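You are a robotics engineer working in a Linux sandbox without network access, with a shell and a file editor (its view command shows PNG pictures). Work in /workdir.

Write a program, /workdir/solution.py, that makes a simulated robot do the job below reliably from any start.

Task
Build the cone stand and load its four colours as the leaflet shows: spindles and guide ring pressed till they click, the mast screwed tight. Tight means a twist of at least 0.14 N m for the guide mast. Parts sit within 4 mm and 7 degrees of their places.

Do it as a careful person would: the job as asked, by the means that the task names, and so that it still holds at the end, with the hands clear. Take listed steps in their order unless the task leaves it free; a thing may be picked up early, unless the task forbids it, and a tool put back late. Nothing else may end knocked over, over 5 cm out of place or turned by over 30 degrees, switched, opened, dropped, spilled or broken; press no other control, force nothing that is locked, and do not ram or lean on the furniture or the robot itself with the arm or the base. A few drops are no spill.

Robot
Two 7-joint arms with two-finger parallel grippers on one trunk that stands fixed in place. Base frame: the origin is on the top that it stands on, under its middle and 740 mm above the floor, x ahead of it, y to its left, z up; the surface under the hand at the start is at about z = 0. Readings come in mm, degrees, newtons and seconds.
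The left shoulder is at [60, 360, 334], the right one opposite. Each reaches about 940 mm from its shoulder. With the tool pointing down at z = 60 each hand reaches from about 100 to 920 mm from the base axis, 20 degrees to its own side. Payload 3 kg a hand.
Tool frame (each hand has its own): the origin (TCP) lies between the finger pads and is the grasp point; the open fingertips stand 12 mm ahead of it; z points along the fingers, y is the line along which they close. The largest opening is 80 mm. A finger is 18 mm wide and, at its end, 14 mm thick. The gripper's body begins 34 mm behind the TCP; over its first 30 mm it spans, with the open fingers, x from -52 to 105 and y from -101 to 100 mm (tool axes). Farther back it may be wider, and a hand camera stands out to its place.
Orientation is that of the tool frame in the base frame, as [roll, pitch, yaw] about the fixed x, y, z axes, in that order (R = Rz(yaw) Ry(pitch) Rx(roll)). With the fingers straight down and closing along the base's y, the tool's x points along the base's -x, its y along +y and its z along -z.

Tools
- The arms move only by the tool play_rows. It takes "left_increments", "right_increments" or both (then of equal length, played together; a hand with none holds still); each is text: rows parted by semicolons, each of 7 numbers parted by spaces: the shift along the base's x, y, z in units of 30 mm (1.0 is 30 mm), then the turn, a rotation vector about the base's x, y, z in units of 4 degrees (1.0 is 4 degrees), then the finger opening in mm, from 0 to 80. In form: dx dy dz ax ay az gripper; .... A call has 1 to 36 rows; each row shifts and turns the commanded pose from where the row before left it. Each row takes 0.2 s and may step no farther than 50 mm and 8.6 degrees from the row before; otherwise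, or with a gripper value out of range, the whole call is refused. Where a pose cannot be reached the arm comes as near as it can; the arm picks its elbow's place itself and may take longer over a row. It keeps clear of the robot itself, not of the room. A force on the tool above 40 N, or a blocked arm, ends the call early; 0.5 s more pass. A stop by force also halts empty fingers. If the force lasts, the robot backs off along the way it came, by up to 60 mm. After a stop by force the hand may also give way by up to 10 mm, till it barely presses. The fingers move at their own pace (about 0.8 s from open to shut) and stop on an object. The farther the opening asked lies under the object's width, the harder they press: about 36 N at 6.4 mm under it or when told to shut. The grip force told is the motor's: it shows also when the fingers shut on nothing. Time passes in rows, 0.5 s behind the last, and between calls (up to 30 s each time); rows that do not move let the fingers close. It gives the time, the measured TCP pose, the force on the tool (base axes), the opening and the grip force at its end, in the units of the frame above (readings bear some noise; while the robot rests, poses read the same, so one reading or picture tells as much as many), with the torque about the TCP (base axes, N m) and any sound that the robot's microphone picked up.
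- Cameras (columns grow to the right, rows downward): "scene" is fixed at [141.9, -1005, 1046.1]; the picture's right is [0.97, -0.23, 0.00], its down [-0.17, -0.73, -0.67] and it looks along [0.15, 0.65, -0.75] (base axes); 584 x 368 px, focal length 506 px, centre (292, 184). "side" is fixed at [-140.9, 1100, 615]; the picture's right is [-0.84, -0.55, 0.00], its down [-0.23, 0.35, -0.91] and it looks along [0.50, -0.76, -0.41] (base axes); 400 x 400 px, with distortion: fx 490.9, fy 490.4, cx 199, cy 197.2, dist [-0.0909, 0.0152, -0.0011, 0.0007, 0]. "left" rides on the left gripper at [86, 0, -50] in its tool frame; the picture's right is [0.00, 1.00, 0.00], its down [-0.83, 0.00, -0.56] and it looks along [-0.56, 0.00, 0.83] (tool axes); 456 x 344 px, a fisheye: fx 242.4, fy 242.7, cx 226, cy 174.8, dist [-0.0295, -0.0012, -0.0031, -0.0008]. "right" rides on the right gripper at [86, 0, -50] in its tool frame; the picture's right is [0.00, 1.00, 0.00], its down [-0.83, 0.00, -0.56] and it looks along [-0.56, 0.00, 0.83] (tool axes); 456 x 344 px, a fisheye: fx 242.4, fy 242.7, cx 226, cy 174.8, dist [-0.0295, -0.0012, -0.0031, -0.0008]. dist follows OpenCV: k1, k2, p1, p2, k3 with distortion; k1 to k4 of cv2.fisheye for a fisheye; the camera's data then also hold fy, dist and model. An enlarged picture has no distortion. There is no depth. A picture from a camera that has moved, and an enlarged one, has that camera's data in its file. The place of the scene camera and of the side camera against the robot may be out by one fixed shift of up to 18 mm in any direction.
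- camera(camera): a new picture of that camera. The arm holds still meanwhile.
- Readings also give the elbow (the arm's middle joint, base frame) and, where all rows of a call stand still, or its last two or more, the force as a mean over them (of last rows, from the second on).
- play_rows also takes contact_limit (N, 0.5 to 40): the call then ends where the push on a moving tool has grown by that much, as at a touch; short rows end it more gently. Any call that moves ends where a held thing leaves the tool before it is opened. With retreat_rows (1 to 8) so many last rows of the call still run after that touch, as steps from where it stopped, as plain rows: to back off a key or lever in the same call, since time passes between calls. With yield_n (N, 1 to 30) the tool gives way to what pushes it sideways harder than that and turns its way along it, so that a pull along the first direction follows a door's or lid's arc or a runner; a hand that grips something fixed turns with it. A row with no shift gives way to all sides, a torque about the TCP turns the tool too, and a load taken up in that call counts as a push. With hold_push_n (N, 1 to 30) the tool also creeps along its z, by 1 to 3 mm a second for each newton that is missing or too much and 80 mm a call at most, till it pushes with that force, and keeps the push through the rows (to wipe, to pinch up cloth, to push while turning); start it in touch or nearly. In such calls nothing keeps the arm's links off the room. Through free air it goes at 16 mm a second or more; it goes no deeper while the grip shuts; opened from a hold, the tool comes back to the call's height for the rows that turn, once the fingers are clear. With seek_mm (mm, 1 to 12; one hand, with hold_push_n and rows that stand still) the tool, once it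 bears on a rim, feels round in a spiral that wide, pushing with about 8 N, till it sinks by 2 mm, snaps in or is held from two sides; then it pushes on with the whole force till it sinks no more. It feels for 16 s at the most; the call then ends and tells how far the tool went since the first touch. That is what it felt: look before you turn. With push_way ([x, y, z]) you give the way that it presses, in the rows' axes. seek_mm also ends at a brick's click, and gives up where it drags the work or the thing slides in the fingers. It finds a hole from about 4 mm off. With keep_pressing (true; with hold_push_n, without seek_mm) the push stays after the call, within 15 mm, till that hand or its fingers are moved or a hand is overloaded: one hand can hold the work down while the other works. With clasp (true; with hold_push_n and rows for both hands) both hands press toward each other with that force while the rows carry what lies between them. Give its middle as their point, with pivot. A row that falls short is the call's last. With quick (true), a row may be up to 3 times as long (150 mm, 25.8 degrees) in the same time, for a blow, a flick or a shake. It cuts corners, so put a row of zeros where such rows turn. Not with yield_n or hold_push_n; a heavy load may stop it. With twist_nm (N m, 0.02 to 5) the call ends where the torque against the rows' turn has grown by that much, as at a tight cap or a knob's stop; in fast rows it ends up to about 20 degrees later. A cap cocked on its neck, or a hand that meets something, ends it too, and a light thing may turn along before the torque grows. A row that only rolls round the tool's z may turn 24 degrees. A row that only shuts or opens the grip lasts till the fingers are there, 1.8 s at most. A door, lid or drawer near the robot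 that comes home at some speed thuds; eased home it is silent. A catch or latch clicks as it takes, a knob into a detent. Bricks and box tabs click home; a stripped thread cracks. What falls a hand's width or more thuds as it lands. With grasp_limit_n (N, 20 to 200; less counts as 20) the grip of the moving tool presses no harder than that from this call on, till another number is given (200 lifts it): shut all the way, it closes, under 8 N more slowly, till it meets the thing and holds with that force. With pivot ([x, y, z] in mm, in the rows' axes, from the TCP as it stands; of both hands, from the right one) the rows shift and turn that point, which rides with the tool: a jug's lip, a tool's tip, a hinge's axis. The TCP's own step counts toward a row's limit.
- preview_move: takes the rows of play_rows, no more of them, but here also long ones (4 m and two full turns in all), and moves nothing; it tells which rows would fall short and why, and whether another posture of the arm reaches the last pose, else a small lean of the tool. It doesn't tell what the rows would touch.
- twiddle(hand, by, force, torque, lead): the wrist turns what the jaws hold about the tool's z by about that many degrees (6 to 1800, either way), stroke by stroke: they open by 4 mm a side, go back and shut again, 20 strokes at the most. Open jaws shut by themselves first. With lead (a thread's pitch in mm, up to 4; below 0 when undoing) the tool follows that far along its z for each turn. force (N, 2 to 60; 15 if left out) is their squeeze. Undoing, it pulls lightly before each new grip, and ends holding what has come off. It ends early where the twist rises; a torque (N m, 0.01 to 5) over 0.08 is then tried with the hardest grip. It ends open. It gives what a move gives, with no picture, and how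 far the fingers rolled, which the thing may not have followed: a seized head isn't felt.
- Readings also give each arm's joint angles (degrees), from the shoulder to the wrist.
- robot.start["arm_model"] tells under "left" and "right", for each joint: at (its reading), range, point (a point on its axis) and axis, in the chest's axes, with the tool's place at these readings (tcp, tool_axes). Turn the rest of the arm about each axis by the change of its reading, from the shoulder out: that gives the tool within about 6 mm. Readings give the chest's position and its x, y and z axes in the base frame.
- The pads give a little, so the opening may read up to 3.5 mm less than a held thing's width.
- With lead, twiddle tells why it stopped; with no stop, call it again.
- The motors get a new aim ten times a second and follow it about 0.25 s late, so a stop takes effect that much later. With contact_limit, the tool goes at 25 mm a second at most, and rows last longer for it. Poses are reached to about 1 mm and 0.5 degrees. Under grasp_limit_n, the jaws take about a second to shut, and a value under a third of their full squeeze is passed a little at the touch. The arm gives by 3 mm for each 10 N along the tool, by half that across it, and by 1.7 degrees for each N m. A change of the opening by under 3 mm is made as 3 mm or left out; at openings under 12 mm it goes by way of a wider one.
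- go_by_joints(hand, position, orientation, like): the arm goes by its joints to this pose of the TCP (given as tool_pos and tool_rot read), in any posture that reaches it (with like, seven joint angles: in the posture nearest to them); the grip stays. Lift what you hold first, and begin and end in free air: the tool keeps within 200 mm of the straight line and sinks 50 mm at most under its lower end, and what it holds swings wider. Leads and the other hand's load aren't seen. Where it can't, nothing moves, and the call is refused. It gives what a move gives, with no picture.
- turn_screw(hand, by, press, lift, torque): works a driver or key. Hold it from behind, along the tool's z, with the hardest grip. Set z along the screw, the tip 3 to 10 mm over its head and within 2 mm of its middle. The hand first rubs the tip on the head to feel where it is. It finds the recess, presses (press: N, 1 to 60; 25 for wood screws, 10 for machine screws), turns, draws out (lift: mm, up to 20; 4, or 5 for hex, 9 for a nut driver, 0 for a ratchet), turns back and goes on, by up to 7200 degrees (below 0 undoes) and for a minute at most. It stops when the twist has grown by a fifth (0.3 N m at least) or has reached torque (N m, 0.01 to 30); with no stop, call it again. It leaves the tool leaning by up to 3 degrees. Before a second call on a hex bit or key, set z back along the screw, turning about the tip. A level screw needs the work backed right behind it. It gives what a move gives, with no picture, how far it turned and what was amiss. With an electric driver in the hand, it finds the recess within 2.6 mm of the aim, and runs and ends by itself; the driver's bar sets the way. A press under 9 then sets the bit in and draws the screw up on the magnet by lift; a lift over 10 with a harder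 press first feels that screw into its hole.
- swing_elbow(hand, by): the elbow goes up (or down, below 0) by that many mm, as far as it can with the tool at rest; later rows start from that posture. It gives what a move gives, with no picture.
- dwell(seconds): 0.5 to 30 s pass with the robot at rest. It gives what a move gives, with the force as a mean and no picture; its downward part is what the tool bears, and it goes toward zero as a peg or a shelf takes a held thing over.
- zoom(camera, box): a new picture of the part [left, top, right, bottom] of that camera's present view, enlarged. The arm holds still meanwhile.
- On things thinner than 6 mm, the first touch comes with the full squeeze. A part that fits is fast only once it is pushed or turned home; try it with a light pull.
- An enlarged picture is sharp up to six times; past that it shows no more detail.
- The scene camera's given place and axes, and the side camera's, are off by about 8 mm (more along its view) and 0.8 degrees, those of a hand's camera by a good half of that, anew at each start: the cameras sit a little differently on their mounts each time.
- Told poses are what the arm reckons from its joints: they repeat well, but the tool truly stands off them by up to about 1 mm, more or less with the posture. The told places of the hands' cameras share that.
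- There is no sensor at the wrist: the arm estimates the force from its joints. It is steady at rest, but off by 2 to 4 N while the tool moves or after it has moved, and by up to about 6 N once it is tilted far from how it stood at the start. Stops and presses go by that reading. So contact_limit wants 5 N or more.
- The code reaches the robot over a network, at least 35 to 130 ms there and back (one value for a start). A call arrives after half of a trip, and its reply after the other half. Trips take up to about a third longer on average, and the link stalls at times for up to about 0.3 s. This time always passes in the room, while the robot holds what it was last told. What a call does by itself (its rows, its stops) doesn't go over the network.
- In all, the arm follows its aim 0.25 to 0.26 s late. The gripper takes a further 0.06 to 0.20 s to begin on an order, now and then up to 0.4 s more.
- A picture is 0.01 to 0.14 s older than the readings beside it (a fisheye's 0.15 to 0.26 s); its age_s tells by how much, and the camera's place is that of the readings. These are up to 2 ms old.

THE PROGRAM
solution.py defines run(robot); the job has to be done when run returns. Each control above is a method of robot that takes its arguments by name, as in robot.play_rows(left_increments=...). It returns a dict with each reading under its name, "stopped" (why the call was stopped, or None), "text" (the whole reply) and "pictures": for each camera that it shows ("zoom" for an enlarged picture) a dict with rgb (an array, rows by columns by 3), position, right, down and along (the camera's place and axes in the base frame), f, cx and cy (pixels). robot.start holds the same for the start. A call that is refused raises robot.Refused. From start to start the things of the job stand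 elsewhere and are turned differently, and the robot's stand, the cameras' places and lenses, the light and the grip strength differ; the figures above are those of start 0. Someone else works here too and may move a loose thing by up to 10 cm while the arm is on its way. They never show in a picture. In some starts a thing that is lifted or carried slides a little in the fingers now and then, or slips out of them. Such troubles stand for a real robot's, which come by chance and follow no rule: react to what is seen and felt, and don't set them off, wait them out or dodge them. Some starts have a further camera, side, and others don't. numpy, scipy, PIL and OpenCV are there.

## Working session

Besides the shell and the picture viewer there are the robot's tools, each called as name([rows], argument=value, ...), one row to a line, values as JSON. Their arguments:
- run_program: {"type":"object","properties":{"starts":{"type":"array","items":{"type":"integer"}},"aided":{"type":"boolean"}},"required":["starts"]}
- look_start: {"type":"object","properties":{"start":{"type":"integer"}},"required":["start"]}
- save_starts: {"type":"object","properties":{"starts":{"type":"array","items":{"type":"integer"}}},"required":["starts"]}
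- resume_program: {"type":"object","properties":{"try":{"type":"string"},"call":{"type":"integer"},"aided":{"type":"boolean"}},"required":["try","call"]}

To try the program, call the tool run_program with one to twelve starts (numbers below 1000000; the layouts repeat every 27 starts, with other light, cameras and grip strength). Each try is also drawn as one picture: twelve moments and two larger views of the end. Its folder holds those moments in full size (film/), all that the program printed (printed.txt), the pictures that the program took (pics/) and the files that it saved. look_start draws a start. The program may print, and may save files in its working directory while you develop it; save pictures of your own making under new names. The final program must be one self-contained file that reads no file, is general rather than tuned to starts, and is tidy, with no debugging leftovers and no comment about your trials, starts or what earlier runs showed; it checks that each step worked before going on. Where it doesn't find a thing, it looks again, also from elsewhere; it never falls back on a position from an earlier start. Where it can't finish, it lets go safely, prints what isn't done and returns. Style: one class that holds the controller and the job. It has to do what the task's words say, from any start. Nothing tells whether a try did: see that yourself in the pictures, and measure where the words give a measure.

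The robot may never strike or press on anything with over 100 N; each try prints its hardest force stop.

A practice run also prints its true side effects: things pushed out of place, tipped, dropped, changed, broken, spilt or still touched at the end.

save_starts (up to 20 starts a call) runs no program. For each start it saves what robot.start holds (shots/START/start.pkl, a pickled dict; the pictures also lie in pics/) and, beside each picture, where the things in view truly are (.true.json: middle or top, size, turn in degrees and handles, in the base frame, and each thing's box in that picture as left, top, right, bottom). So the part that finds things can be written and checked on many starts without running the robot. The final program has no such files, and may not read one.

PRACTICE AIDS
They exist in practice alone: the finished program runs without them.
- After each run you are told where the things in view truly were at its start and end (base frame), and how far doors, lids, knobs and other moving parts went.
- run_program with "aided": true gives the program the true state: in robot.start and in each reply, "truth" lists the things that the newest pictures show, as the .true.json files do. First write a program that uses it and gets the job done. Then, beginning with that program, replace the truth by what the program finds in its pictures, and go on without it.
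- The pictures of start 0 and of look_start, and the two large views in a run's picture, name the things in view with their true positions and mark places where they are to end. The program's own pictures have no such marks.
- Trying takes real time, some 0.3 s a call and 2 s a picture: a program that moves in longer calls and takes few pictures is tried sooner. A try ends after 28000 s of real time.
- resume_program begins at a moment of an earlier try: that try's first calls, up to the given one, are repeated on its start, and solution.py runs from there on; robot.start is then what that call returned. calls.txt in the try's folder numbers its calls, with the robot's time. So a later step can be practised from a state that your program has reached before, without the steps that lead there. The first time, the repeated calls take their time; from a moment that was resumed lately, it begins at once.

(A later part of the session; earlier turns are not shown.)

run_program(starts=[3,4,9,11,12,13], aided=true)

```text
start 3: the program ran to its end; ended at 1435 s after 749 calls; force stops 0; side effects: cones blue was dropped, not set down; cones green was dropped, not set down; cones guide was dropped, not set down; picture: runs/022_start3/film.png
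truly, at the start (base frame, mm): cone stand base middle [359.0, -6.0, 8.0], turned -86.0 degrees; felt pad middle [248.0, 296.0, 5.0], turned -82.0 degrees; red embroidery cone middle [405.0, -171.0, 50.0], turned -69.0 degrees; felt pad middle [319.0, 415.0, 5.0], turned -93.0 degrees; yellow embroidery cone middle [205.0, -291.0, 50.0], turned -57.0 degrees; felt pad middle [515.0, 256.0, 5.0], turned -54.0 degrees; green embroidery cone middle [396.0, -278.0, 50.0], turned -98.0 degrees; felt pad middle [423.0, 424.0, 5.0], turned -71.0 degrees; blue embroidery cone middle [279.0, -185.0, 50.0], turned -52.0 degrees; cone spindle middle [229.0, 183.0, 52.0], turned -82.0 degrees; cone spindle middle [279.0, 190.0, 52.0], turned -82.0 degrees; cone spindle middle [328.0, 197.0, 52.0], turned -82.0 degrees; cone spindle middle [378.0, 204.0, 52.0], turned -82.0 degrees; guide mast middle [427.0, 211.0, 95.0], turned -82.0 degrees; guide ring middle [369.0, -410.0, 13.0], turned -91.0 degrees; cone stand leaflet middle [638.0, -43.0, 133.0], turned -98.0 degrees
truly, at the end (base frame, mm): cone stand base middle [359.0, -6.0, 8.0], turned -86.0 degrees; felt pad middle [406.0, 48.0, 20.0], turned -64.0 degrees; red embroidery cone middle [405.0, 48.0, 74.0], turned -97.0 degrees; felt pad middle [306.0, 41.0, 20.0], turned 156.0 degrees; yellow embroidery cone middle [411.0, -52.0, 74.0], turned -23.0 degrees; felt pad middle [412.0, -52.0, 20.0], turned -112.0 degrees; green embroidery cone middle [305.0, 40.0, 74.0], turned -106.0 degrees; felt pad middle [312.0, -59.0, 20.0], turned -40.0 degrees; blue embroidery cone middle [311.0, -60.0, 74.0], turned -27.0 degrees; cone spindle middle [312.0, -59.0, 47.0], turned -108.0 degrees; cone spindle middle [306.0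, 41.0, 47.0], turned 49.0 degrees; cone spindle middle [412.0, -52.0, 47.0], turned 140.0 degrees; cone spindle middle [406.0, 47.0, 47.0], turned -41.0 degrees; guide mast middle [359.0, -6.0, 90.0], turned -177.0 degrees; guide ring middle [359.0, -6.0, 178.0], turned -42.0 degrees; hooped cloth middle [685.0, -492.0, 5.0], turned -89.0 degrees
Trying again: the spindle slipped out of the right hand
Trying again: the felt pad slipped out of the left hand
Trying again: the felt pad slipped out of the left hand
Trying again: the green cone slipped out of the left hand
Trying again: the blue cone slipped out of the left hand
Trying again: the guide ring slipped out of the left hand
The cone stand is built and loaded.

start 4: the program ran to its end; ended at 261 s after 146 calls; force stops 0; side effects: none; picture: runs/022_start4/film.png
truly, at the start (base frame, mm): cone stand base middle [368.0, 7.0, 8.0], turned -110.0 degrees; felt pad middle [300.0, 289.0, 5.0], turned -95.0 degrees; red embroidery cone middle [405.0, -175.0, 50.0], turned -87.0 degrees; felt pad middle [298.0, 380.0, 5.0], turned -78.0 degrees; yellow embroidery cone middle [319.0, -259.0, 50.0], turned -93.0 degrees; felt pad middle [441.0, 299.0, 5.0], turned -68.0 degrees; green embroidery cone middle [440.0, -268.0, 50.0], turned -54.0 degrees; felt pad middle [380.0, 415.0, 5.0], turned -83.0 degrees; blue embroidery cone middle [304.0, -167.0, 50.0], turned -85.0 degrees; cone spindle middle [217.0, 210.0, 52.0], turned -99.0 degrees; cone spindle middle [267.0, 202.0, 52.0], turned -99.0 degrees; cone spindle middle [316.0, 195.0, 52.0], turned -99.0 degrees; cone spindle middle [366.0, 187.0, 52.0], turned -99.0 degrees; guide mast middle [415.0, 180.0, 95.0], turned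 -99.0 degrees; guide ring middle [278.0, -417.0, 13.0], turned -113.0 degrees; cone stand leaflet middle [647.0, 53.0, 133.0], turned -87.0 degrees
truly, at the end (base frame, mm): cone stand base middle [368.0, 7.0, 8.0], turned -110.0 degrees; felt pad middle [300.0, 289.0, 5.0], turned -95.0 degrees; red embroidery cone middle [405.0, -175.0, 50.0], turned -87.0 degrees; felt pad middle [298.0, 380.0, 5.0], turned -78.0 degrees; yellow embroidery cone middle [319.0, -259.0, 50.0], turned -93.0 degrees; felt pad middle [441.0, 299.0, 5.0], turned -68.0 degrees; green embroidery cone middle [440.0, -268.0, 50.0], turned -54.0 degrees; felt pad middle [380.0, 415.0, 5.0], turned -83.0 degrees; blue embroidery cone middle [304.0, -167.0, 50.0], turned -85.0 degrees; cone spindle middle [217.0, 210.0, 52.0], turned -99.0 degrees; cone spindle middle [267.0, 202.0, 52.0], turned -99.0 degrees; cone spindle middle [316.0, 195.0, 52.0], turned -99.0 degrees; cone spindle middle [366.0, 187.0, 52.0], turned -99.0 degrees; guide mast middle [345.0, -65.0, 23.0], turned 13.0 degrees; guide ring middle [278.0, -417.0, 13.0], turned -113.0 degrees; yarn cake middle [740.0, -370.0, 550.0], turned -95.0 degrees
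Trying again: the guide mast slipped out of the right hand
Trying again: there is nowhere to put the guide mast
Trying again: there is nowhere to put the guide mast
Trying again: there is nowhere to put the guide mast
Trying again: there is nowhere to put the guide mast
Trying again: there is nowhere to put the guide mast
Trying again: there is nowhere to put the guide mast
Trying again: there is nowhere to put the guide mast
Trying again: there is nowhere to put the guide mast
Trying again: there is nowhere to put the guide mast
Trying again: there is nowhere to put the guide mast
Trying again: there is nowhere to put the guide mast
Stopping: too many attempts at one step
Not done: guide mast, spindle, spindle, spindle, spindle, felt pad, felt pad, felt pad, felt pad, red cone, yellow cone, green cone, blue cone, guide ring

start 9: the program ran to its end; ended at 1188 s after 607 calls; force stops 0; side effects: none; picture: runs/022_start9/film.png
truly, at the start (base frame, mm): cone stand base middle [358.0, -19.0, 8.0], turned -93.0 degrees; felt pad middle [292.0, 304.0, 5.0], turned -74.0 degrees; red embroidery cone middle [421.0, -186.0, 50.0], turned -89.0 degrees; felt pad middle [303.0, 418.0, 5.0], turned -55.0 degrees; yellow embroidery cone middle [181.0, -213.0, 50.0], turned -123.0 degrees; felt pad middle [437.0, 311.0, 5.0], turned -109.0 degrees; green embroidery cone middle [471.0, -285.0, 50.0], turned -77.0 degrees; felt pad middle [421.0, 427.0, 5.0], turned -113.0 degrees; blue embroidery cone middle [276.0, -176.0, 50.0], turned -90.0 degrees; cone spindle middle [285.0, 214.0, 52.0], turned -103.0 degrees; cone spindle middle [334.0, 203.0, 52.0], turned -103.0 degrees; cone spindle middle [383.0, 192.0, 52.0], turned -103.0 degrees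; cone spindle middle [431.0, 180.0, 52.0], turned -103.0 degrees; guide mast middle [480.0, 169.0, 95.0], turned -103.0 degrees; guide ring middle [202.0, -391.0, 13.0], turned -92.0 degrees; cone stand leaflet middle [654.0, -13.0, 133.0], turned -87.0 degrees
truly, at the end (base frame, mm): cone stand base middle [358.0, -19.0, 8.0], turned -93.0 degrees; felt pad middle [292.0, 304.0, 5.0], turned -74.0 degrees; red embroidery cone middle [421.0, -186.0, 50.0], turned -89.0 degrees; felt pad middle [411.0, 29.0, 20.0], turned -78.0 degrees; yellow embroidery cone middle [181.0, -213.0, 50.0], turned -123.0 degrees; felt pad middle [436.0, 311.0, 5.0], turned -109.0 degrees; green embroidery cone middle [471.0, -285.0, 50.0], turned -77.0 degrees; felt pad middle [483.0, 286.0, 9.0], turned -144.0 degrees; blue embroidery cone middle [276.0, -176.0, 50.0], turned -90.0 degrees; cone spindle middle [306.0, -66.0, 47.0], turned -138.0 degrees; cone spindle middle [311.0, 34.0, 47.0], turned 101.0 degrees; cone spindle middle [406.0, -72.0, 47.0], turned -54.0 degrees; cone spindle middle [411.0, 28.0, 47.0], turned -158.0 degrees; guide mast middle [358.0, -19.0, 90.0], turned -106.0 degrees; guide ring middle [202.0, -391.0, 13.0], turned -92.0 degrees; spindle block middle [384.0, 192.0, 10.0], turned -103.0 degrees
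Trying again: the guide mast slipped out of the right hand
Trying again: the spindle slipped out of the left hand
Trying again: there is nowhere to put the spindle
Trying again: the spindle slipped out of the right hand
Trying again: the felt pad slipped out of the left hand
Trying again: the felt pad is not where it was
Trying again: no hand can get at the felt pad
Trying again: no hand can get at the felt pad
Trying again: no hand can get at the felt pad
Trying again: no hand can get at the felt pad
Trying again: no hand can get at the felt pad
Trying again: no hand can get at the felt pad
Trying again: no hand can get at the felt pad
Trying again: no hand can get at the felt pad
Trying again: no hand can get at the felt pad
Trying again: no hand can get at the felt pad
Stopping: too many attempts at one step
Not done: felt pad, felt pad, felt pad, red cone, yellow cone, green cone, blue cone, guide ring

start 11: the program ran to its end; ended at 544 s after 281 calls; force stops 0; side effects: none; picture: runs/022_start11/film.png
truly, at the start (base frame, mm): cone stand base middle [332.0, 11.0, 8.0], turned -101.0 degrees; felt pad middle [159.0, 251.0, 5.0], turned -111.0 degrees; red embroidery cone middle [493.0, -114.0, 50.0], turned -103.0 degrees; felt pad middle [248.0, 389.0, 5.0], turned -89.0 degrees; yellow embroidery cone middle [261.0, -249.0, 50.0], turned -115.0 degrees; felt pad middle [428.0, 294.0, 5.0], turned -98.0 degrees; green embroidery cone middle [458.0, -262.0, 50.0], turned -75.0 degrees; felt pad middle [526.0, 348.0, 5.0], turned -99.0 degrees; blue embroidery cone middle [335.0, -154.0, 50.0], turned -84.0 degrees; cone spindle middle [273.0, 173.0, 52.0], turned -80.0 degrees; cone spindle middle [323.0, 182.0, 52.0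], turned -80.0 degrees; cone spindle middle [372.0, 191.0, 52.0], turned -80.0 degrees; cone spindle middle [421.0, 200.0, 52.0], turned -80.0 degrees; guide mast middle [470.0, 209.0, 95.0], turned -80.0 degrees; guide ring middle [393.0, -434.0, 13.0], turned -58.0 degrees; yarn cake middle [740.0, -165.0, 550.0], turned -89.0 degrees
truly, at the end (base frame, mm): cone stand base middle [332.0, 11.0, 8.0], turned -101.0 degrees; felt pad middle [159.0, 251.0, 5.0], turned -111.0 degrees; red embroidery cone middle [493.0, -114.0, 50.0], turned -103.0 degrees; felt pad middle [248.0, 389.0, 5.0], turned -89.0 degrees; yellow embroidery cone middle [261.0, -249.0, 50.0], turned -115.0 degrees; felt pad middle [445.0, 297.0, 5.0], turned -88.0 degrees; green embroidery cone middle [458.0, -262.0, 50.0], turned -75.0 degrees; felt pad middle [526.0, 348.0, 5.0], turned -99.0 degrees; blue embroidery cone middle [335.0, -154.0, 50.0], turned -84.0 degrees; cone spindle middle [267.0, 174.0, 52.0], turned -78.0 degrees; cone spindle middle [317.0, 183.0, 52.0], turned -79.0 degrees; cone spindle middle [35.0, 396.0, 8.0], turned -162.0 degrees; cone spindle middle [421.0, 211.0, 53.0], turned -94.0 degrees; guide mast middle [625.0, -316.0, 86.0], turned -102.0 degrees; guide ring middle [393.0, -434.0, 13.0], turned -58.0 degrees; ribbon reel middle [744.0, 380.0, 11.0], turned -80.0 degrees
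Trying again: the guide mast slipped out of the right hand
Trying again: the fingers missed the guide mast
Trying again: the left hand met something on its way down to the guide mast
Trying again: the fingers missed the guide mast
Trying again: the left hand met something on its way down to the guide mast
Trying again: the guide mast's tip or its hole is not clear
Trying again: the guide mast's tip or its hole is not clear
Trying again: the guide mast's tip or its hole is not clear
Trying again: the guide mast's tip or its hole is not clear
Trying again: the guide mast's tip or its hole is not clear
Trying again: the guide mast's tip or its hole is not clear
Stopping: too many attempts at one step
Not done: guide mast, spindle, spindle, spindle, spindle, felt pad, felt pad, felt pad, felt pad, red cone, yellow cone, green cone, blue cone, guide ring

start 12: the program ran to its end; ended at 1242 s after 627 calls; force stops 0; side effects: cones spindle0 on the floor; picture: runs/022_start12/film.png
truly, at the start (base frame, mm): cone stand base middle [306.0, 11.0, 8.0], turned -98.0 degrees; felt pad middle [223.0, 284.0, 5.0], turned -83.0 degrees; red embroidery cone middle [436.0, -163.0, 50.0], turned -81.0 degrees; felt pad middle [303.0, 420.0, 5.0], turned -74.0 degrees; yellow embroidery cone middle [171.0, -239.0, 50.0], turned -113.0 degrees; felt pad middle [350.0, 299.0, 5.0], turned -103.0 degrees; green embroidery cone middle [402.0, -265.0, 50.0], turned -112.0 degrees; felt pad middle [456.0, 341.0, 5.0], turned -68.0 degrees; blue embroidery cone middle [282.0, -158.0, 50.0], turned -111.0 degrees; cone spindle middle [206.0, 196.0, 52.0], turned -92.0 degrees; cone spindle middle [256.0, 194.0, 52.0], turned -92.0 degrees; cone spindle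 middle [306.0, 192.0, 52.0], turned -92.0 degrees; cone spindle middle [356.0, 190.0, 52.0], turned -92.0 degrees; guide mast middle [406.0, 188.0, 95.0], turned -92.0 degrees; guide ring middle [276.0, -433.0, 13.0], turned -72.0 degrees; cone stand leaflet middle [629.0, -97.0, 133.0], turned -89.0 degrees
truly, at the end (base frame, mm): cone stand base middle [306.0, 11.0, 8.0], turned -98.0 degrees; felt pad middle [223.0, 284.0, 5.0], turned -83.0 degrees; red embroidery cone middle [436.0, -163.0, 50.0], turned -81.0 degrees; felt pad middle [303.0, 420.0, 5.0], turned -74.0 degrees; yellow embroidery cone middle [171.0, -239.0, 50.0], turned -113.0 degrees; felt pad middle [350.0, 299.0, 5.0], turned -103.0 degrees; green embroidery cone middle [402.0, -265.0, 50.0], turned -112.0 degrees; felt pad middle [456.0, 341.0, 5.0], turned -68.0 degrees; blue embroidery cone middle [282.0, -158.0, 50.0], turned -111.0 degrees; cone spindle middle [197.0, 488.0, -732.0], turned 139.0 degrees; cone spindle middle [263.0, 68.0, 47.0], turned 121.0 degrees; cone spindle middle [348.0, -46.0, 47.0], turned 145.0 degrees; cone spindle middle [362.0, 53.0, 47.0], turned -53.0 degrees; guide mast middle [306.0, 11.0, 90.0], turned -94.0 degrees; guide ring middle [276.0, -433.0, 13.0], turned -72.0 degrees; ribbon reel middle [744.0, 380.0, 11.0], turned -80.0 degrees
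Trying again: the spindle slipped out of the right hand
Trying again: the spindle slipped out of the right hand
Trying again: the spindle slipped out of the left hand
Stopping: the spindle was not found
Not done: spindle, felt pad, felt pad, felt pad, felt pad, red cone, yellow cone, green cone, blue cone, guide ring

start 13: the program ran to its end; ended at 774 s after 405 calls; force stops 0; side effects: none; picture: runs/022_start13/film.png
truly, at the start (base frame, mm): cone stand base middle [374.0, 14.0, 8.0], turned -84.0 degrees; felt pad middle [173.0, 252.0, 5.0], turned -64.0 degrees; red embroidery cone middle [407.0, -165.0, 50.0], turned -124.0 degrees; felt pad middle [265.0, 316.0, 5.0], turned -88.0 degrees; yellow embroidery cone middle [248.0, -267.0, 50.0], turned -99.0 degrees; felt pad middle [429.0, 300.0, 5.0], turned -69.0 degrees; green embroidery cone middle [374.0, -263.0, 50.0], turned -58.0 degrees; felt pad middle [431.0, 404.0, 5.0], turned -116.0 degrees; blue embroidery cone middle [202.0, -109.0, 50.0], turned -63.0 degrees; cone spindle middle [264.0, 209.0, 52.0], turned -93.0 degrees; cone spindle middle [314.0, 207.0, 52.0], turned -93.0 degrees; cone spindle middle [364.0, 204.0, 52.0], turned -93.0 degrees; cone spindle middle [414.0, 201.0, 52.0], turned -93.0 degrees; guide mast middle [464.0, 198.0, 95.0], turned -93.0 degrees; guide ring middle [366.0, -418.0, 13.0], turned -60.0 degrees; cone stand leaflet middle [674.0, 14.0, 133.0], turned -87.0 degrees
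truly, at the end (base frame, mm): cone stand base middle [374.0, 14.0, 8.0], turned -84.0 degrees; felt pad middle [173.0, 252.0, 5.0], turned -64.0 degrees; red embroidery cone middle [407.0, -165.0, 50.0], turned -124.0 degrees; felt pad middle [265.0, 316.0, 5.0], turned -88.0 degrees; yellow embroidery cone middle [248.0, -267.0, 50.0], turned -99.0 degrees; felt pad middle [429.0, 300.0, 5.0], turned -69.0 degrees; green embroidery cone middle [374.0, -263.0, 50.0], turned -58.0 degrees; felt pad middle [431.0, 404.0, 5.0], turned -116.0 degrees; blue embroidery cone middle [202.0, -109.0, 50.0], turned -63.0 degrees; cone spindle middle [264.0, 211.0, 52.0], turned -93.0 degrees; cone spindle middle [314.0, 208.0, 52.0], turned -93.0 degrees; cone spindle middle [364.0, 205.0, 52.0], turned -93.0 degrees; cone spindle middle [414.0, 202.0, 52.0], turned -106.0 degrees; guide mast middle [390.0, 573.0, 11.0], turned -29.0 degrees; guide ring middle [366.0, -418.0, 13.0], turned -60.0 degrees; spindle block middle [364.0, 205.0, 10.0], turned -93.0 degrees
Trying again: the guide mast slipped out of the right hand
Stopping: too many attempts at one step
Not done: guide mast, spindle, spindle, spindle, spindle, felt pad, felt pad, felt pad, felt pad, red cone, yellow cone, green cone, blue cone, guide ring
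```

```bash
cd /workdir; wc -l src/*.py dev/hooks.py dev/drop.py; cat src/00_head.py src/10_arm.py
```

```text
   153 src/00_head.py
   241 src/10_arm.py
   223 src/20_move.py
   291 src/30_see.py
   343 src/40_find.py
   183 src/50_plan.py
   332 src/60_job.py
    79 dev/hooks.py
    27 dev/drop.py
  1872 total
"""Builds the cone stand of the leaflet: mast, spindles, felt pads, cones, guide ring.

Lengths are in mm, angles in degrees. A hand pose is [x, y, z, heading, lean]: the heading is the
bearing of the hand's camera side, and a lean above 0 swings the fingers toward that side.
A slab (table, base plate, pin block, leaflet) lies at [x, y, yaw].
"""
import contextlib
import itertools
from types import SimpleNamespace

import cv2
import numpy as np
from scipy.optimize import least_squares
from scipy.spatial.transform import Rotation

HANDS = ("right", "left")
UP = np.array([0.0, 0.0, 1.0])
TABLE, SHELF = ((0.0, 820.0), (-680.0, 680.0)), np.array([720.0, 0.0, 500.0])

# The base plate and the block that holds the loose pins; the plate's x points away from its front.
CORNERS = ((50.0, 50.0), (50.0, -50.0), (-50.0, 50.0), (-50.0, -50.0))
SLABS = {
    "plate": dict(half=(95.0, 95.0), top=15.0, holes=((0.0, 0.0), *CORNERS)),
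    "block": dict(half=(125.0, 30.0), top=20.0, holes=tuple((x, 0.0) for x in (-100.0, -50.0, 0.0, 50.0, 100.0)))}
HOLE_RADIUS = 4.2

# The leaflet, and its panel that shows the loaded stand from above.
SHEET_WIDTH, SHEET_LENGTH, SHEET_SLANT = 420.0, 297.0, 27.5
PANEL_MIDDLE, PANEL_HALF, PANEL_SCALE = np.array([151.0, 67.0]), 45.5, 0.48

# The round parts. Heights are taken along a part's axis from its foot.
#   outline, rims, skin: (radius, height) of its shape, of the circles that show, and of circles on its colour
#   patch: radius or half sides of its coloured patch; sure: the fit that tells it; frame: the radius of a close look
#   grips: heights to hold it at, the first for when it stands; opening, squeeze: the fingers round it and on it
#   entry, home: where its foot meets its seat on the stand and where it ends
#   tilts: how it may come to rest; lying: the height of its foot and its tilt when it lies on its side
ANY_TILT = (0, 20, 40, 55, 68, 80, 90, 98, 110)
PARTS = {
    "mast": dict(
        outline=[(3.9, 0), (3.9, 11), (9, 11), (9, 14), (5, 14), (5, 137), (12, 137), (12, 161), (4, 161), (4, 170.5),
                 (3, 172)],
        rims=[(9, 14), (12, 137), (12, 161), (4, 161), (3, 172)], skin=[(12, 143), (12, 155)],
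        patch=12, sure=0.5, frame=100, grips=(148, 118, 85), opening=46, squeeze=0, entry=15, home=4,
        tilts=(0, 40, 55, 68, 76, 83, 89, 95, 102), lying=(8.8, 88.7)),
    "spindle": dict(
        outline=[(3.9, 0), (3.9, 10), (8.5, 10), (8.5, 11.5), (7, 13), (7, 75), (4, 84)],
        rims=[(8.5, 10), (4, 84)], skin=[(7, 25), (7, 45), (7, 65)],
        patch=(37, 7), sure=0.45, frame=52, grips=(56, 66, 42, 24), opening=36, squeeze=0, entry=15, home=5,
        tilts=ANY_TILT, lying=(8.7, 91.3)),
    "pad": dict(
        outline=[(28, 0), (28, 9)], rims=[(28, 0), (28, 9), (9, 9)], skin=[(14, 9), (23, 9)],
        patch=27, sure=0.6, frame=48, grips=(4.5,), opening=74, squeeze=52.5, entry=89, home=15,
        tilts=(0, 15, 30, 45), lying=None),
    "cone": dict(
        outline=[(28, 0), (28, 3), (21, 4), (21, 12), (26.3, 12), (19, 88), (12, 92), (12, 100)],
        rims=[(28, 3), (26.3, 12), (19, 88), (12, 92), (12, 100), (8, 100)], skin=[(24.5, 30), (22.5, 50), (20.5, 72)],
        patch=24, sure=0.58, frame=72, grips=(76, 55, 32), opening=66, squeeze=0, entry=89, home=24,
        tilts=ANY_TILT, lying=(27.9, 95.9)),
    "ring": dict(
        outline=[(11, 0), (11, 24), (9.5, 26)], rims=[(11, 0), (11, 24), (9.5, 26)], skin=[(11, 20), (6, 26)],
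        patch=12, sure=0.42, frame=85, grips=(17,), opening=44, squeeze=0, entry=176, home=165,
        tilts=(0, 10, 20, 32, 45, 60), lying=None)}
PIN_IN_BLOCK = {"mast": 9.0, "spindle": 10.0}
HOOP_RADIUS, HOOP_HEIGHT, HOOP_WIRE, EYE_CIRCLE, EYE_TOP = 68.2, 2.7, 2.0, 65.0, 6.5
PAD_RELEASE, PAD_GRIP = 60.0, 0.6
MAST_TWIST, MAST_PITCH = 0.3, 1.25

# Colours beside the white table: hue, its slack, and the ramps (0, 1, 1, 0) of saturation and brightness.
VIVID, ANY = (0.25, 0.45, 2, 3), (0.1, 0.2, 20, 30)
TINTS = {
    "red": (357, 16, VIVID, ANY), "yellow": (46, 16, VIVID, ANY), "green": (130, 36, VIVID, ANY),
    "blue": (224, 22, VIVID, ANY), "orange": (21, 16, (0.4, 0.55, 2, 3), (0.5, 0.7, 20, 30)),
    "teal": (190, 34, (0.08, 0.17, 0.5, 0.6), (0.05, 0.1, 0.62, 0.8)),
    "brown": (22, 24, (0.12, 0.25, 0.6, 0.7), (0.05, 0.1, 0.55, 0.7)),
    "felt": (0, 400, (-2, -1, 0.13, 0.2), (0.28, 0.4, 0.6, 1.05)),
    "black": (0, 400, (-2, -1, 0.17, 0.27), (-2, -1, 0.3, 0.5))}
COLOURS = ("red", "yellow", "green", "blue")
GOOD_FIT = 0.5
SEARCH_STATIONS = ((360, 0), (360, -260), (360, 260), (190, 0), (400, -490), (400, 490), (580, -400), (580, 300))

# The hand as boxes in the tool frame (low corner, high corner), without the fingers.
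HAND_BOXES = np.array([
    [[-21, -102, -100], [21, 102, -34]],
    [[-52, -19, -84], [-20, 19, -42]],
    [[72, -18, -86], [110, 18, -44]],
    [[20, -6, -98], [85, 6, -62]],
    [[-24, -95, -160], [24, 95, -100]]], float)
PINCH = np.array([0.0, 0.0, 3.5])
CARRY_FLOOR, SLIDE_ROOM = 120.0, 18.0
MAX_ROWS, MAX_ATTEMPTS, DETOUR = 36, 12, 150.0


class ConeStand:
    """The controller of both arms and their cameras, and the job itself."""

    class Trouble(Exception):
        """A step did not work out; it may be tried again."""

    class Stuck(Exception):
        """The job cannot go on."""

    def __init__(self, robot):
        self.robot = robot
        self.state = dict(robot.start)
        self.settled = True
        self.arms = {hand: self.describe_arm(hand) for hand in HANDS}
        self.slabs = {"table": np.zeros(3), "plate": None, "block": None, "sheet": None}
        self.things = ([self.new_thing("mast", "guide mast", "black")]
                       + [self.new_thing("spindle", "spindle", "black") for _ in CORNERS]
                       + [self.new_thing("pad", "felt pad", "felt") for _ in CORNERS]
                       + [self.new_thing("cone", colour + " cone", colour) for colour in COLOURS]
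                       + [self.new_thing("ring", "guide ring", "orange")])
        self.colour_plan = None

    @staticmethod
    def new_thing(kind, name, tint):
        """A part: where it is (foot, axis, a spoke's way), the place that it is in, and the one it is meant for."""
        return SimpleNamespace(kind=kind, name=name, tint=tint, foot=None, axis=UP, spoke=np.array([1.0, 0, 0]),
                               place=None, goal=None, lost_at=None, fast=False, done=False, tried=[])

    @staticmethod
    def new_place(slab, point, entry, home, tilt=0.0):
        """A place for a part: a point on a slab, the heights of the foot as it enters and as it rests, its tilt."""
        return SimpleNamespace(slab=slab, point=tuple(point), entry=entry, home=home, tilt=tilt)

    # ------------------------------------------------------------------ small geometry

    @staticmethod
    def wrap(angle, period=360.0):
        return (angle + period / 2) % period - period / 2

    @staticmethod
    def unit(vector):
        return vector / np.maximum(np.linalg.norm(vector, axis=-1, keepdims=True), 1e-9)

    @staticmethod
    def bearing(vector):
        return float(np.degrees(np.arctan2(vector[1], vector[0])))

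    @staticmethod
    def yawed(angle):
        c, s = np.cos(np.radians(angle)), np.sin(np.radians(angle))
        return np.array([[c, -s, 0], [s, c, 0], [0, 0, 1]])

    def axes(self, pose):
        """The tool's axes (columns) at a hand pose."""
        c, s = np.cos(np.radians(pose[4])), np.sin(np.radians(pose[4]))
        return self.yawed(pose[3]) @ np.array([[c, 0, s], [0, -1, 0], [s, 0, -c]])

    @staticmethod
    def raised(pose, by):
        return pose + np.array([0, 0, by, 0, 0])

    def frame_along(self, axis):
        first = self.unit(np.cross([0, 1, 0] if abs(axis[1]) < 0.8 else [1, 0, 0], axis))
        return np.array([first, np.cross(axis, first), axis]).T

    @staticmethod
    def tilt(axis):
        return float(np.degrees(np.arccos(np.clip(axis[2], -1, 1))))

    @staticmethod
    def apart(first, second):
        """The level distance between two points."""
        return float(np.hypot(first[0] - second[0], first[1] - second[1]))

    @staticmethod
    def among(thing, things):
        return any(thing is one for one in things)

    def on(self, slab, point, height):
        """A point given in a slab's frame."""
        return np.array([slab[0], slab[1], height]) + self.yawed(slab[2])[:, :2] @ np.asarray(point, float)

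    def at(self, place, height):
        return self.on(self.slabs[place.slab], place.point, height)

    def on_sheet(self, sheet, right, up):
        """A point of the leaflet, given from the middle of its lower edge."""
        slant = np.radians(SHEET_SLANT)
        return self.on(sheet, (up * np.sin(slant), -right), up * np.cos(slant))

    # ------------------------------------------------------------------ readings and kinematics

    def call(self, name, **arguments):
        try:
            reply = getattr(self.robot, name)(**arguments)
        except self.robot.Refused as refusal:
            raise self.Trouble("%s was refused: %s" % (name, refusal)) from None
        self.state.update({key: value for key, value in reply.items() if key != "pictures"})
        self.settled = name in ("camera", "zoom", "dwell")
        return reply

    def measured(self, hand):
        """The tool's place and axes as read."""
        turn = Rotation.from_euler("xyz", self.state[hand + "_tool_rot"], degrees=True)
        return np.array(self.state[hand + "_tool_pos"], float), turn.as_matrix()

    def pose(self, hand):
        place, turn = self.measured(hand)
        heading = self.bearing(turn[:, 1]) + 90
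        lean = np.degrees(np.arctan2(turn[2, 0], -turn[2, 2]))
        return np.array([*place, heading, lean])

    def joints(self, hand):
        return np.array(self.state[hand + "_joint angles"], float)

    def describe_arm(self, hand):
        model, chest = self.state["arm_model"][hand], np.array(self.state["chest position"])
        axis = self.unit(np.array(model["axis"], float))
        cross = np.array([np.cross(np.eye(3), a) for a in axis])
        place, turn = self.measured(hand)
        picture = self.state["pictures"][hand]
        view = np.array([picture["right"], picture["down"], picture["along"]]).T
        return SimpleNamespace(
            at=np.array(model["at"]), limits=np.array(model["range"]), point=np.array(model["point"]) + chest,
            axis=axis, cross=cross, cross2=cross @ cross, tcp=np.array(model["tcp"]) + chest,
            tool=Rotation.from_matrix(np.array(model["tool_axes"]).T).as_matrix(), side=np.sign(axis[0, 2]),
            foot=(np.array(model["point"][0]) + chest) * [1, 1, 0], aim=(place, turn), opening=80.0,
            held=None, facing=None, lens=picture, mount=(turn.T @ (picture["position"] - place), turn.T @ view),
            camera_error=np.zeros(6), white=None, exposure=1.0)

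    def forward(self, hand, angles):
        """The tool's place and axes, and a point and the direction of each joint's axis."""
        arm = self.arms[hand]
        change = np.radians(angles - arm.at)[:, None, None]
        turns = np.eye(3) + np.sin(change) * arm.cross + (1 - np.cos(change)) * arm.cross2
        turn, shift, points, axes = np.eye(3), np.zeros(3), [], []
        for point, axis, step in zip(arm.point, arm.axis, turns):
            points.append(turn @ point + shift)
            axes.append(turn @ axis)
            turn = turn @ step
            shift = points[-1] - turn @ point
        return turn @ arm.tcp + shift, turn @ arm.tool, np.array(points), np.array(axes)

    def wrist_roll(self, hand, pose):
        """The last joint's angle at a pose, with the arm in an upright plane."""
        arm = self.arms[hand]
        middle = arm.limits[6].mean()
        return middle + self.wrap(arm.side * (self.bearing(pose[:3] - arm.foot) + 180 - pose[3]) - middle)

    def joint_room(self, hand, angles):
        limits = self.arms[hand].limits
        return np.minimum(angles - limits[:, 0], limits[:, 1] - angles)

    def solve(self, hand, pose, seed=None):
        """Joint angles for a pose, near the seed or else with the elbow up; None if there are none."""
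        arm, goal = self.arms[hand], self.axes(pose)
        freedom = np.ones(7)
        if seed is None:
            reach = self.apart(pose, arm.foot)
            seed = [arm.side * self.bearing(pose[:3] - arm.foot), reach / 14 - 15, 0, 215 - reach / 5.5, 0, 45,
                    self.wrist_roll(hand, pose)]
            freedom[2] = 0.15
        angles = np.array(seed, float)
        for _ in range(30):
            place, turn, points, axes = self.forward(hand, angles)
            error = np.r_[(pose[:3] - place) / 300, np.cross(turn.T, goal.T).sum(0) / 2]
            if np.linalg.norm(error) < 2e-3:
                return angles if self.joint_room(hand, angles).min() > 1 and angles[3] > 36 else None
            jacobian = np.vstack([np.cross(axes, place - points).T / 300, axes.T]) * freedom
            step = freedom * (jacobian.T @ np.linalg.solve(jacobian @ jacobian.T + 5e-4 * np.eye(6), error))
            angles = angles + np.degrees(step) * min(1.0, 0.4 / np.abs(step).max())
        return None

    # ------------------------------------------------------------------ clearance

    @staticmethod
    def beads(start, end, radius, gap=None):
        """Spheres (x, y, z, radius) along a line."""
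        start, end = np.asarray(start, float), np.asarray(end, float)
        count = int(np.linalg.norm(end - start) / (gap or 0.8 * radius)) + 2
        return np.c_[np.linspace(start, end, count), np.full(count, radius)]

    @staticmethod
    def shape(kind):
        """Spheres that fill a part, in its own frame."""
        around = np.radians(np.arange(0, 360, 15))
        circle = np.c_[np.cos(around), np.sin(around)]
        if kind == "pad":
            return np.c_[23 * circle, np.full(24, 4.5), np.full(24, 5.5)]
        if kind == "ring":
            rim = np.c_[HOOP_RADIUS * circle, np.full(24, 3.0), np.full(24, 5.0)]
            return np.vstack([rim, [[0, 0, 14, 14]]])
        heights, radii = {
            "cone": ([22, 40, 58, 76, 90], [29, 25, 24, 23, 14]),
            "spindle": (range(6, 80, 6), [7.5] * 13),
            "mast": ([*range(6, 140, 7), 145, 153, 167], [6] * 20 + [13.5, 13.5, 5])}[kind]
        return np.array([[0, 0, z, r] for z, r in zip(heights, radii)], float)

    def placed(self, kind, foot, axis):
        """The spheres of a part that stands on this foot along this axis."""
        spheres = self.shape(kind)
        return np.c_[foot + spheres[:, :3] @ self.frame_along(axis).T, spheres[:, 3]]

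    def arm_spheres(self, hand, angles):
        """An arm that stands still, with the room that the robot keeps around itself."""
        place, turn, points, axes = self.forward(hand, angles)
        foot, shoulder, elbow, wrist = self.arms[hand].foot, points[1], points[3], points[5]
        return np.vstack([
            self.beads(foot + 20 * UP, foot + [-80, 0, 20], 86), self.beads(foot + 70 * UP, shoulder, 72),
            self.beads(shoulder - 70 * axes[1], shoulder + 70 * axes[1], 74),
            self.beads(foot + 210 * UP, shoulder - 65 * axes[1], 70),
            self.beads(shoulder + 65 * axes[1], (shoulder + points[2]) / 2, 70), self.beads(shoulder, points[2], 74),
            self.beads(elbow - 60 * axes[3], elbow + 60 * axes[3], 76), self.beads(elbow, wrist, 80),
            self.beads(points[6], place, 110)])

    def surroundings(self, hand, without=(), other_angles=None):
        """All that the hand must keep off, as spheres: the trunk, the shelf, the other arm and the work."""
        other = self.other(hand)
        return np.vstack([
            self.beads([0, 0, 10], [0, 0, 60], 66), self.beads([-90, 0, 108], [52, 0, 108], 46),
            self.beads([-3, 0, 115], [-200, 0, 1040], 36), self.beads(SHELF - [0, 700, 0], SHELF + [0, 700, 0], 70),
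            self.arm_spheres(other, self.joints(other) if other_angles is None else other_angles),
            self.slab_spheres(), self.standing(without)])

    def slab_spheres(self):
        groups = [np.zeros((0, 4))]
        for name, shape in SLABS.items():
            (length, width), slab = shape["half"], self.slabs[name]
            for y in np.linspace(12 - width, width - 12, int(width / 7)) if slab is not None else ():
                ends = [self.on(slab, (x, y), shape["top"] - 12) for x in (12 - length, length - 12)]
                groups.append(self.beads(*ends, 12, 14))
        return np.vstack(groups)

    def standing(self, without=()):
        """The spheres of the leaflet and of the parts whose places are known."""
        groups, sheet = [np.zeros((0, 4))], self.slabs["sheet"]
        for up in np.arange(0, SHEET_LENGTH + 5, 20) if sheet is not None else ():
            ends = [self.on_sheet(sheet, right, up) for right in (-SHEET_WIDTH / 2, SHEET_WIDTH / 2)]
            groups.append(self.beads(*ends, 14, 20))
        return np.vstack(groups + [self.placed(thing.kind, thing.foot, thing.axis) for thing in self.things
                                   if thing.foot is not None and not self.among(thing, without)])

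    def ground(self, points):
        """The top of the highest slab under any of these points."""
        return max([0.0] + [shape["top"] for name, shape in SLABS.items() if np.any(np.all(
            np.abs(((points - self.slabs[name]) @ self.yawed(self.slabs[name][2]))[:, :2]) < np.add(shape["half"], 2),
            axis=1))])

    @staticmethod
    def hand_boxes(opening):
        half = opening / 2
        return np.concatenate([HAND_BOXES, [
            [[-9, half, -8], [9, half + 14, 12]], [[-9, -half - 14, -8], [9, -half, 12]],
            [[-11, half, -34], [11, half + 27, -8]], [[-11, -half - 27, -34], [11, -half, -8]]]])

    def hand_gap(self, pose, spheres, opening):
        """The least gap between the hand alone and these spheres."""
        boxes, local = self.hand_boxes(opening), (spheres[:, :3] - pose[:3]) @ self.axes(pose)
        outside = np.maximum(np.maximum(boxes[:, 0] - local[:, None], local[:, None] - boxes[:, 1]), 0)
        return (np.linalg.norm(outside, axis=2).min(1) - spheres[:, 3]).min(initial=np.inf)

    def clearance(self, hand, angles, pose, spheres, opening, load=None):
        """The least gap between the arm, with its load (spheres in the tool frame), and these spheres."""
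        _, _, points, axes = self.forward(hand, angles)
        place, turn, boxes = pose[:3], self.axes(pose), self.hand_boxes(opening)
        middles, halves = boxes.mean(1), (boxes[:, 1] - boxes[:, 0]) / 2
        lowest = place[2] + middles @ turn[2] - halves @ np.abs(turn[2])
        if lowest.min() < 0.5:
            return lowest.min() - 0.5
        gaps = [lowest[:len(HAND_BOXES)].min()]
        own = self.arms[hand].foot
        column = np.vstack([self.beads(own + 20 * UP, points[1], 72),
                            self.beads(points[1] - 70 * axes[1], points[1] + 70 * axes[1], 70)])
        near = np.vstack([spheres, column])
        near = near[np.linalg.norm(near[:, :3] - place, axis=1) < 260 + near[:, 3]]
        gaps.append(self.hand_gap(pose, near, opening))
        if load is not None:
            apart = np.linalg.norm(((near[:, :3] - place) @ turn)[:, None] - load[:, :3], axis=2) - load[:, 3]
            gaps.append((apart.min(1) - near[:, 3]).min(initial=np.inf))
        elbow, wrist, sideways = points[3], points[5], axes[5]
        middle = (elbow + wrist) / 2
        links = [(place - 105 * turn[:, 2], place - 140 * turn[:, 2], 34),
                 (place - 145 * turn[:, 2], place - 215 * turn[:, 2], 47), (points[6], wrist, 52),
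                 (wrist, wrist + 55 * sideways, 56), (wrist + 70 * sideways, middle + 70 * sideways, 46),
                 (middle, elbow, 64), (elbow - 55 * axes[3], elbow + 55 * axes[3], 62), (points[2], points[1], 62)]
        for start, end, radius in links:
            along = end - start
            share = np.clip((spheres[:, :3] - start) @ along / (along @ along), 0, 1)
            apart = np.linalg.norm(spheres[:, :3] - start - share[:, None] * along, axis=1)
            gaps += [(apart - spheres[:, 3]).min() - radius, min(start[2], end[2]) - radius]
        return min(gaps)

    def sweep(self, hand, poses, angles, spheres, opening, load=None):
        """The least clearance along these poses and the joint angles at their end (None: out of reach)."""
        least = np.inf
        for pose in poses:
            angles = self.solve(hand, pose, angles)
            if angles is None:
                return -np.inf, None
            least = min(least, self.clearance(hand, angles, pose, spheres, opening, load))
        return least, angles
```

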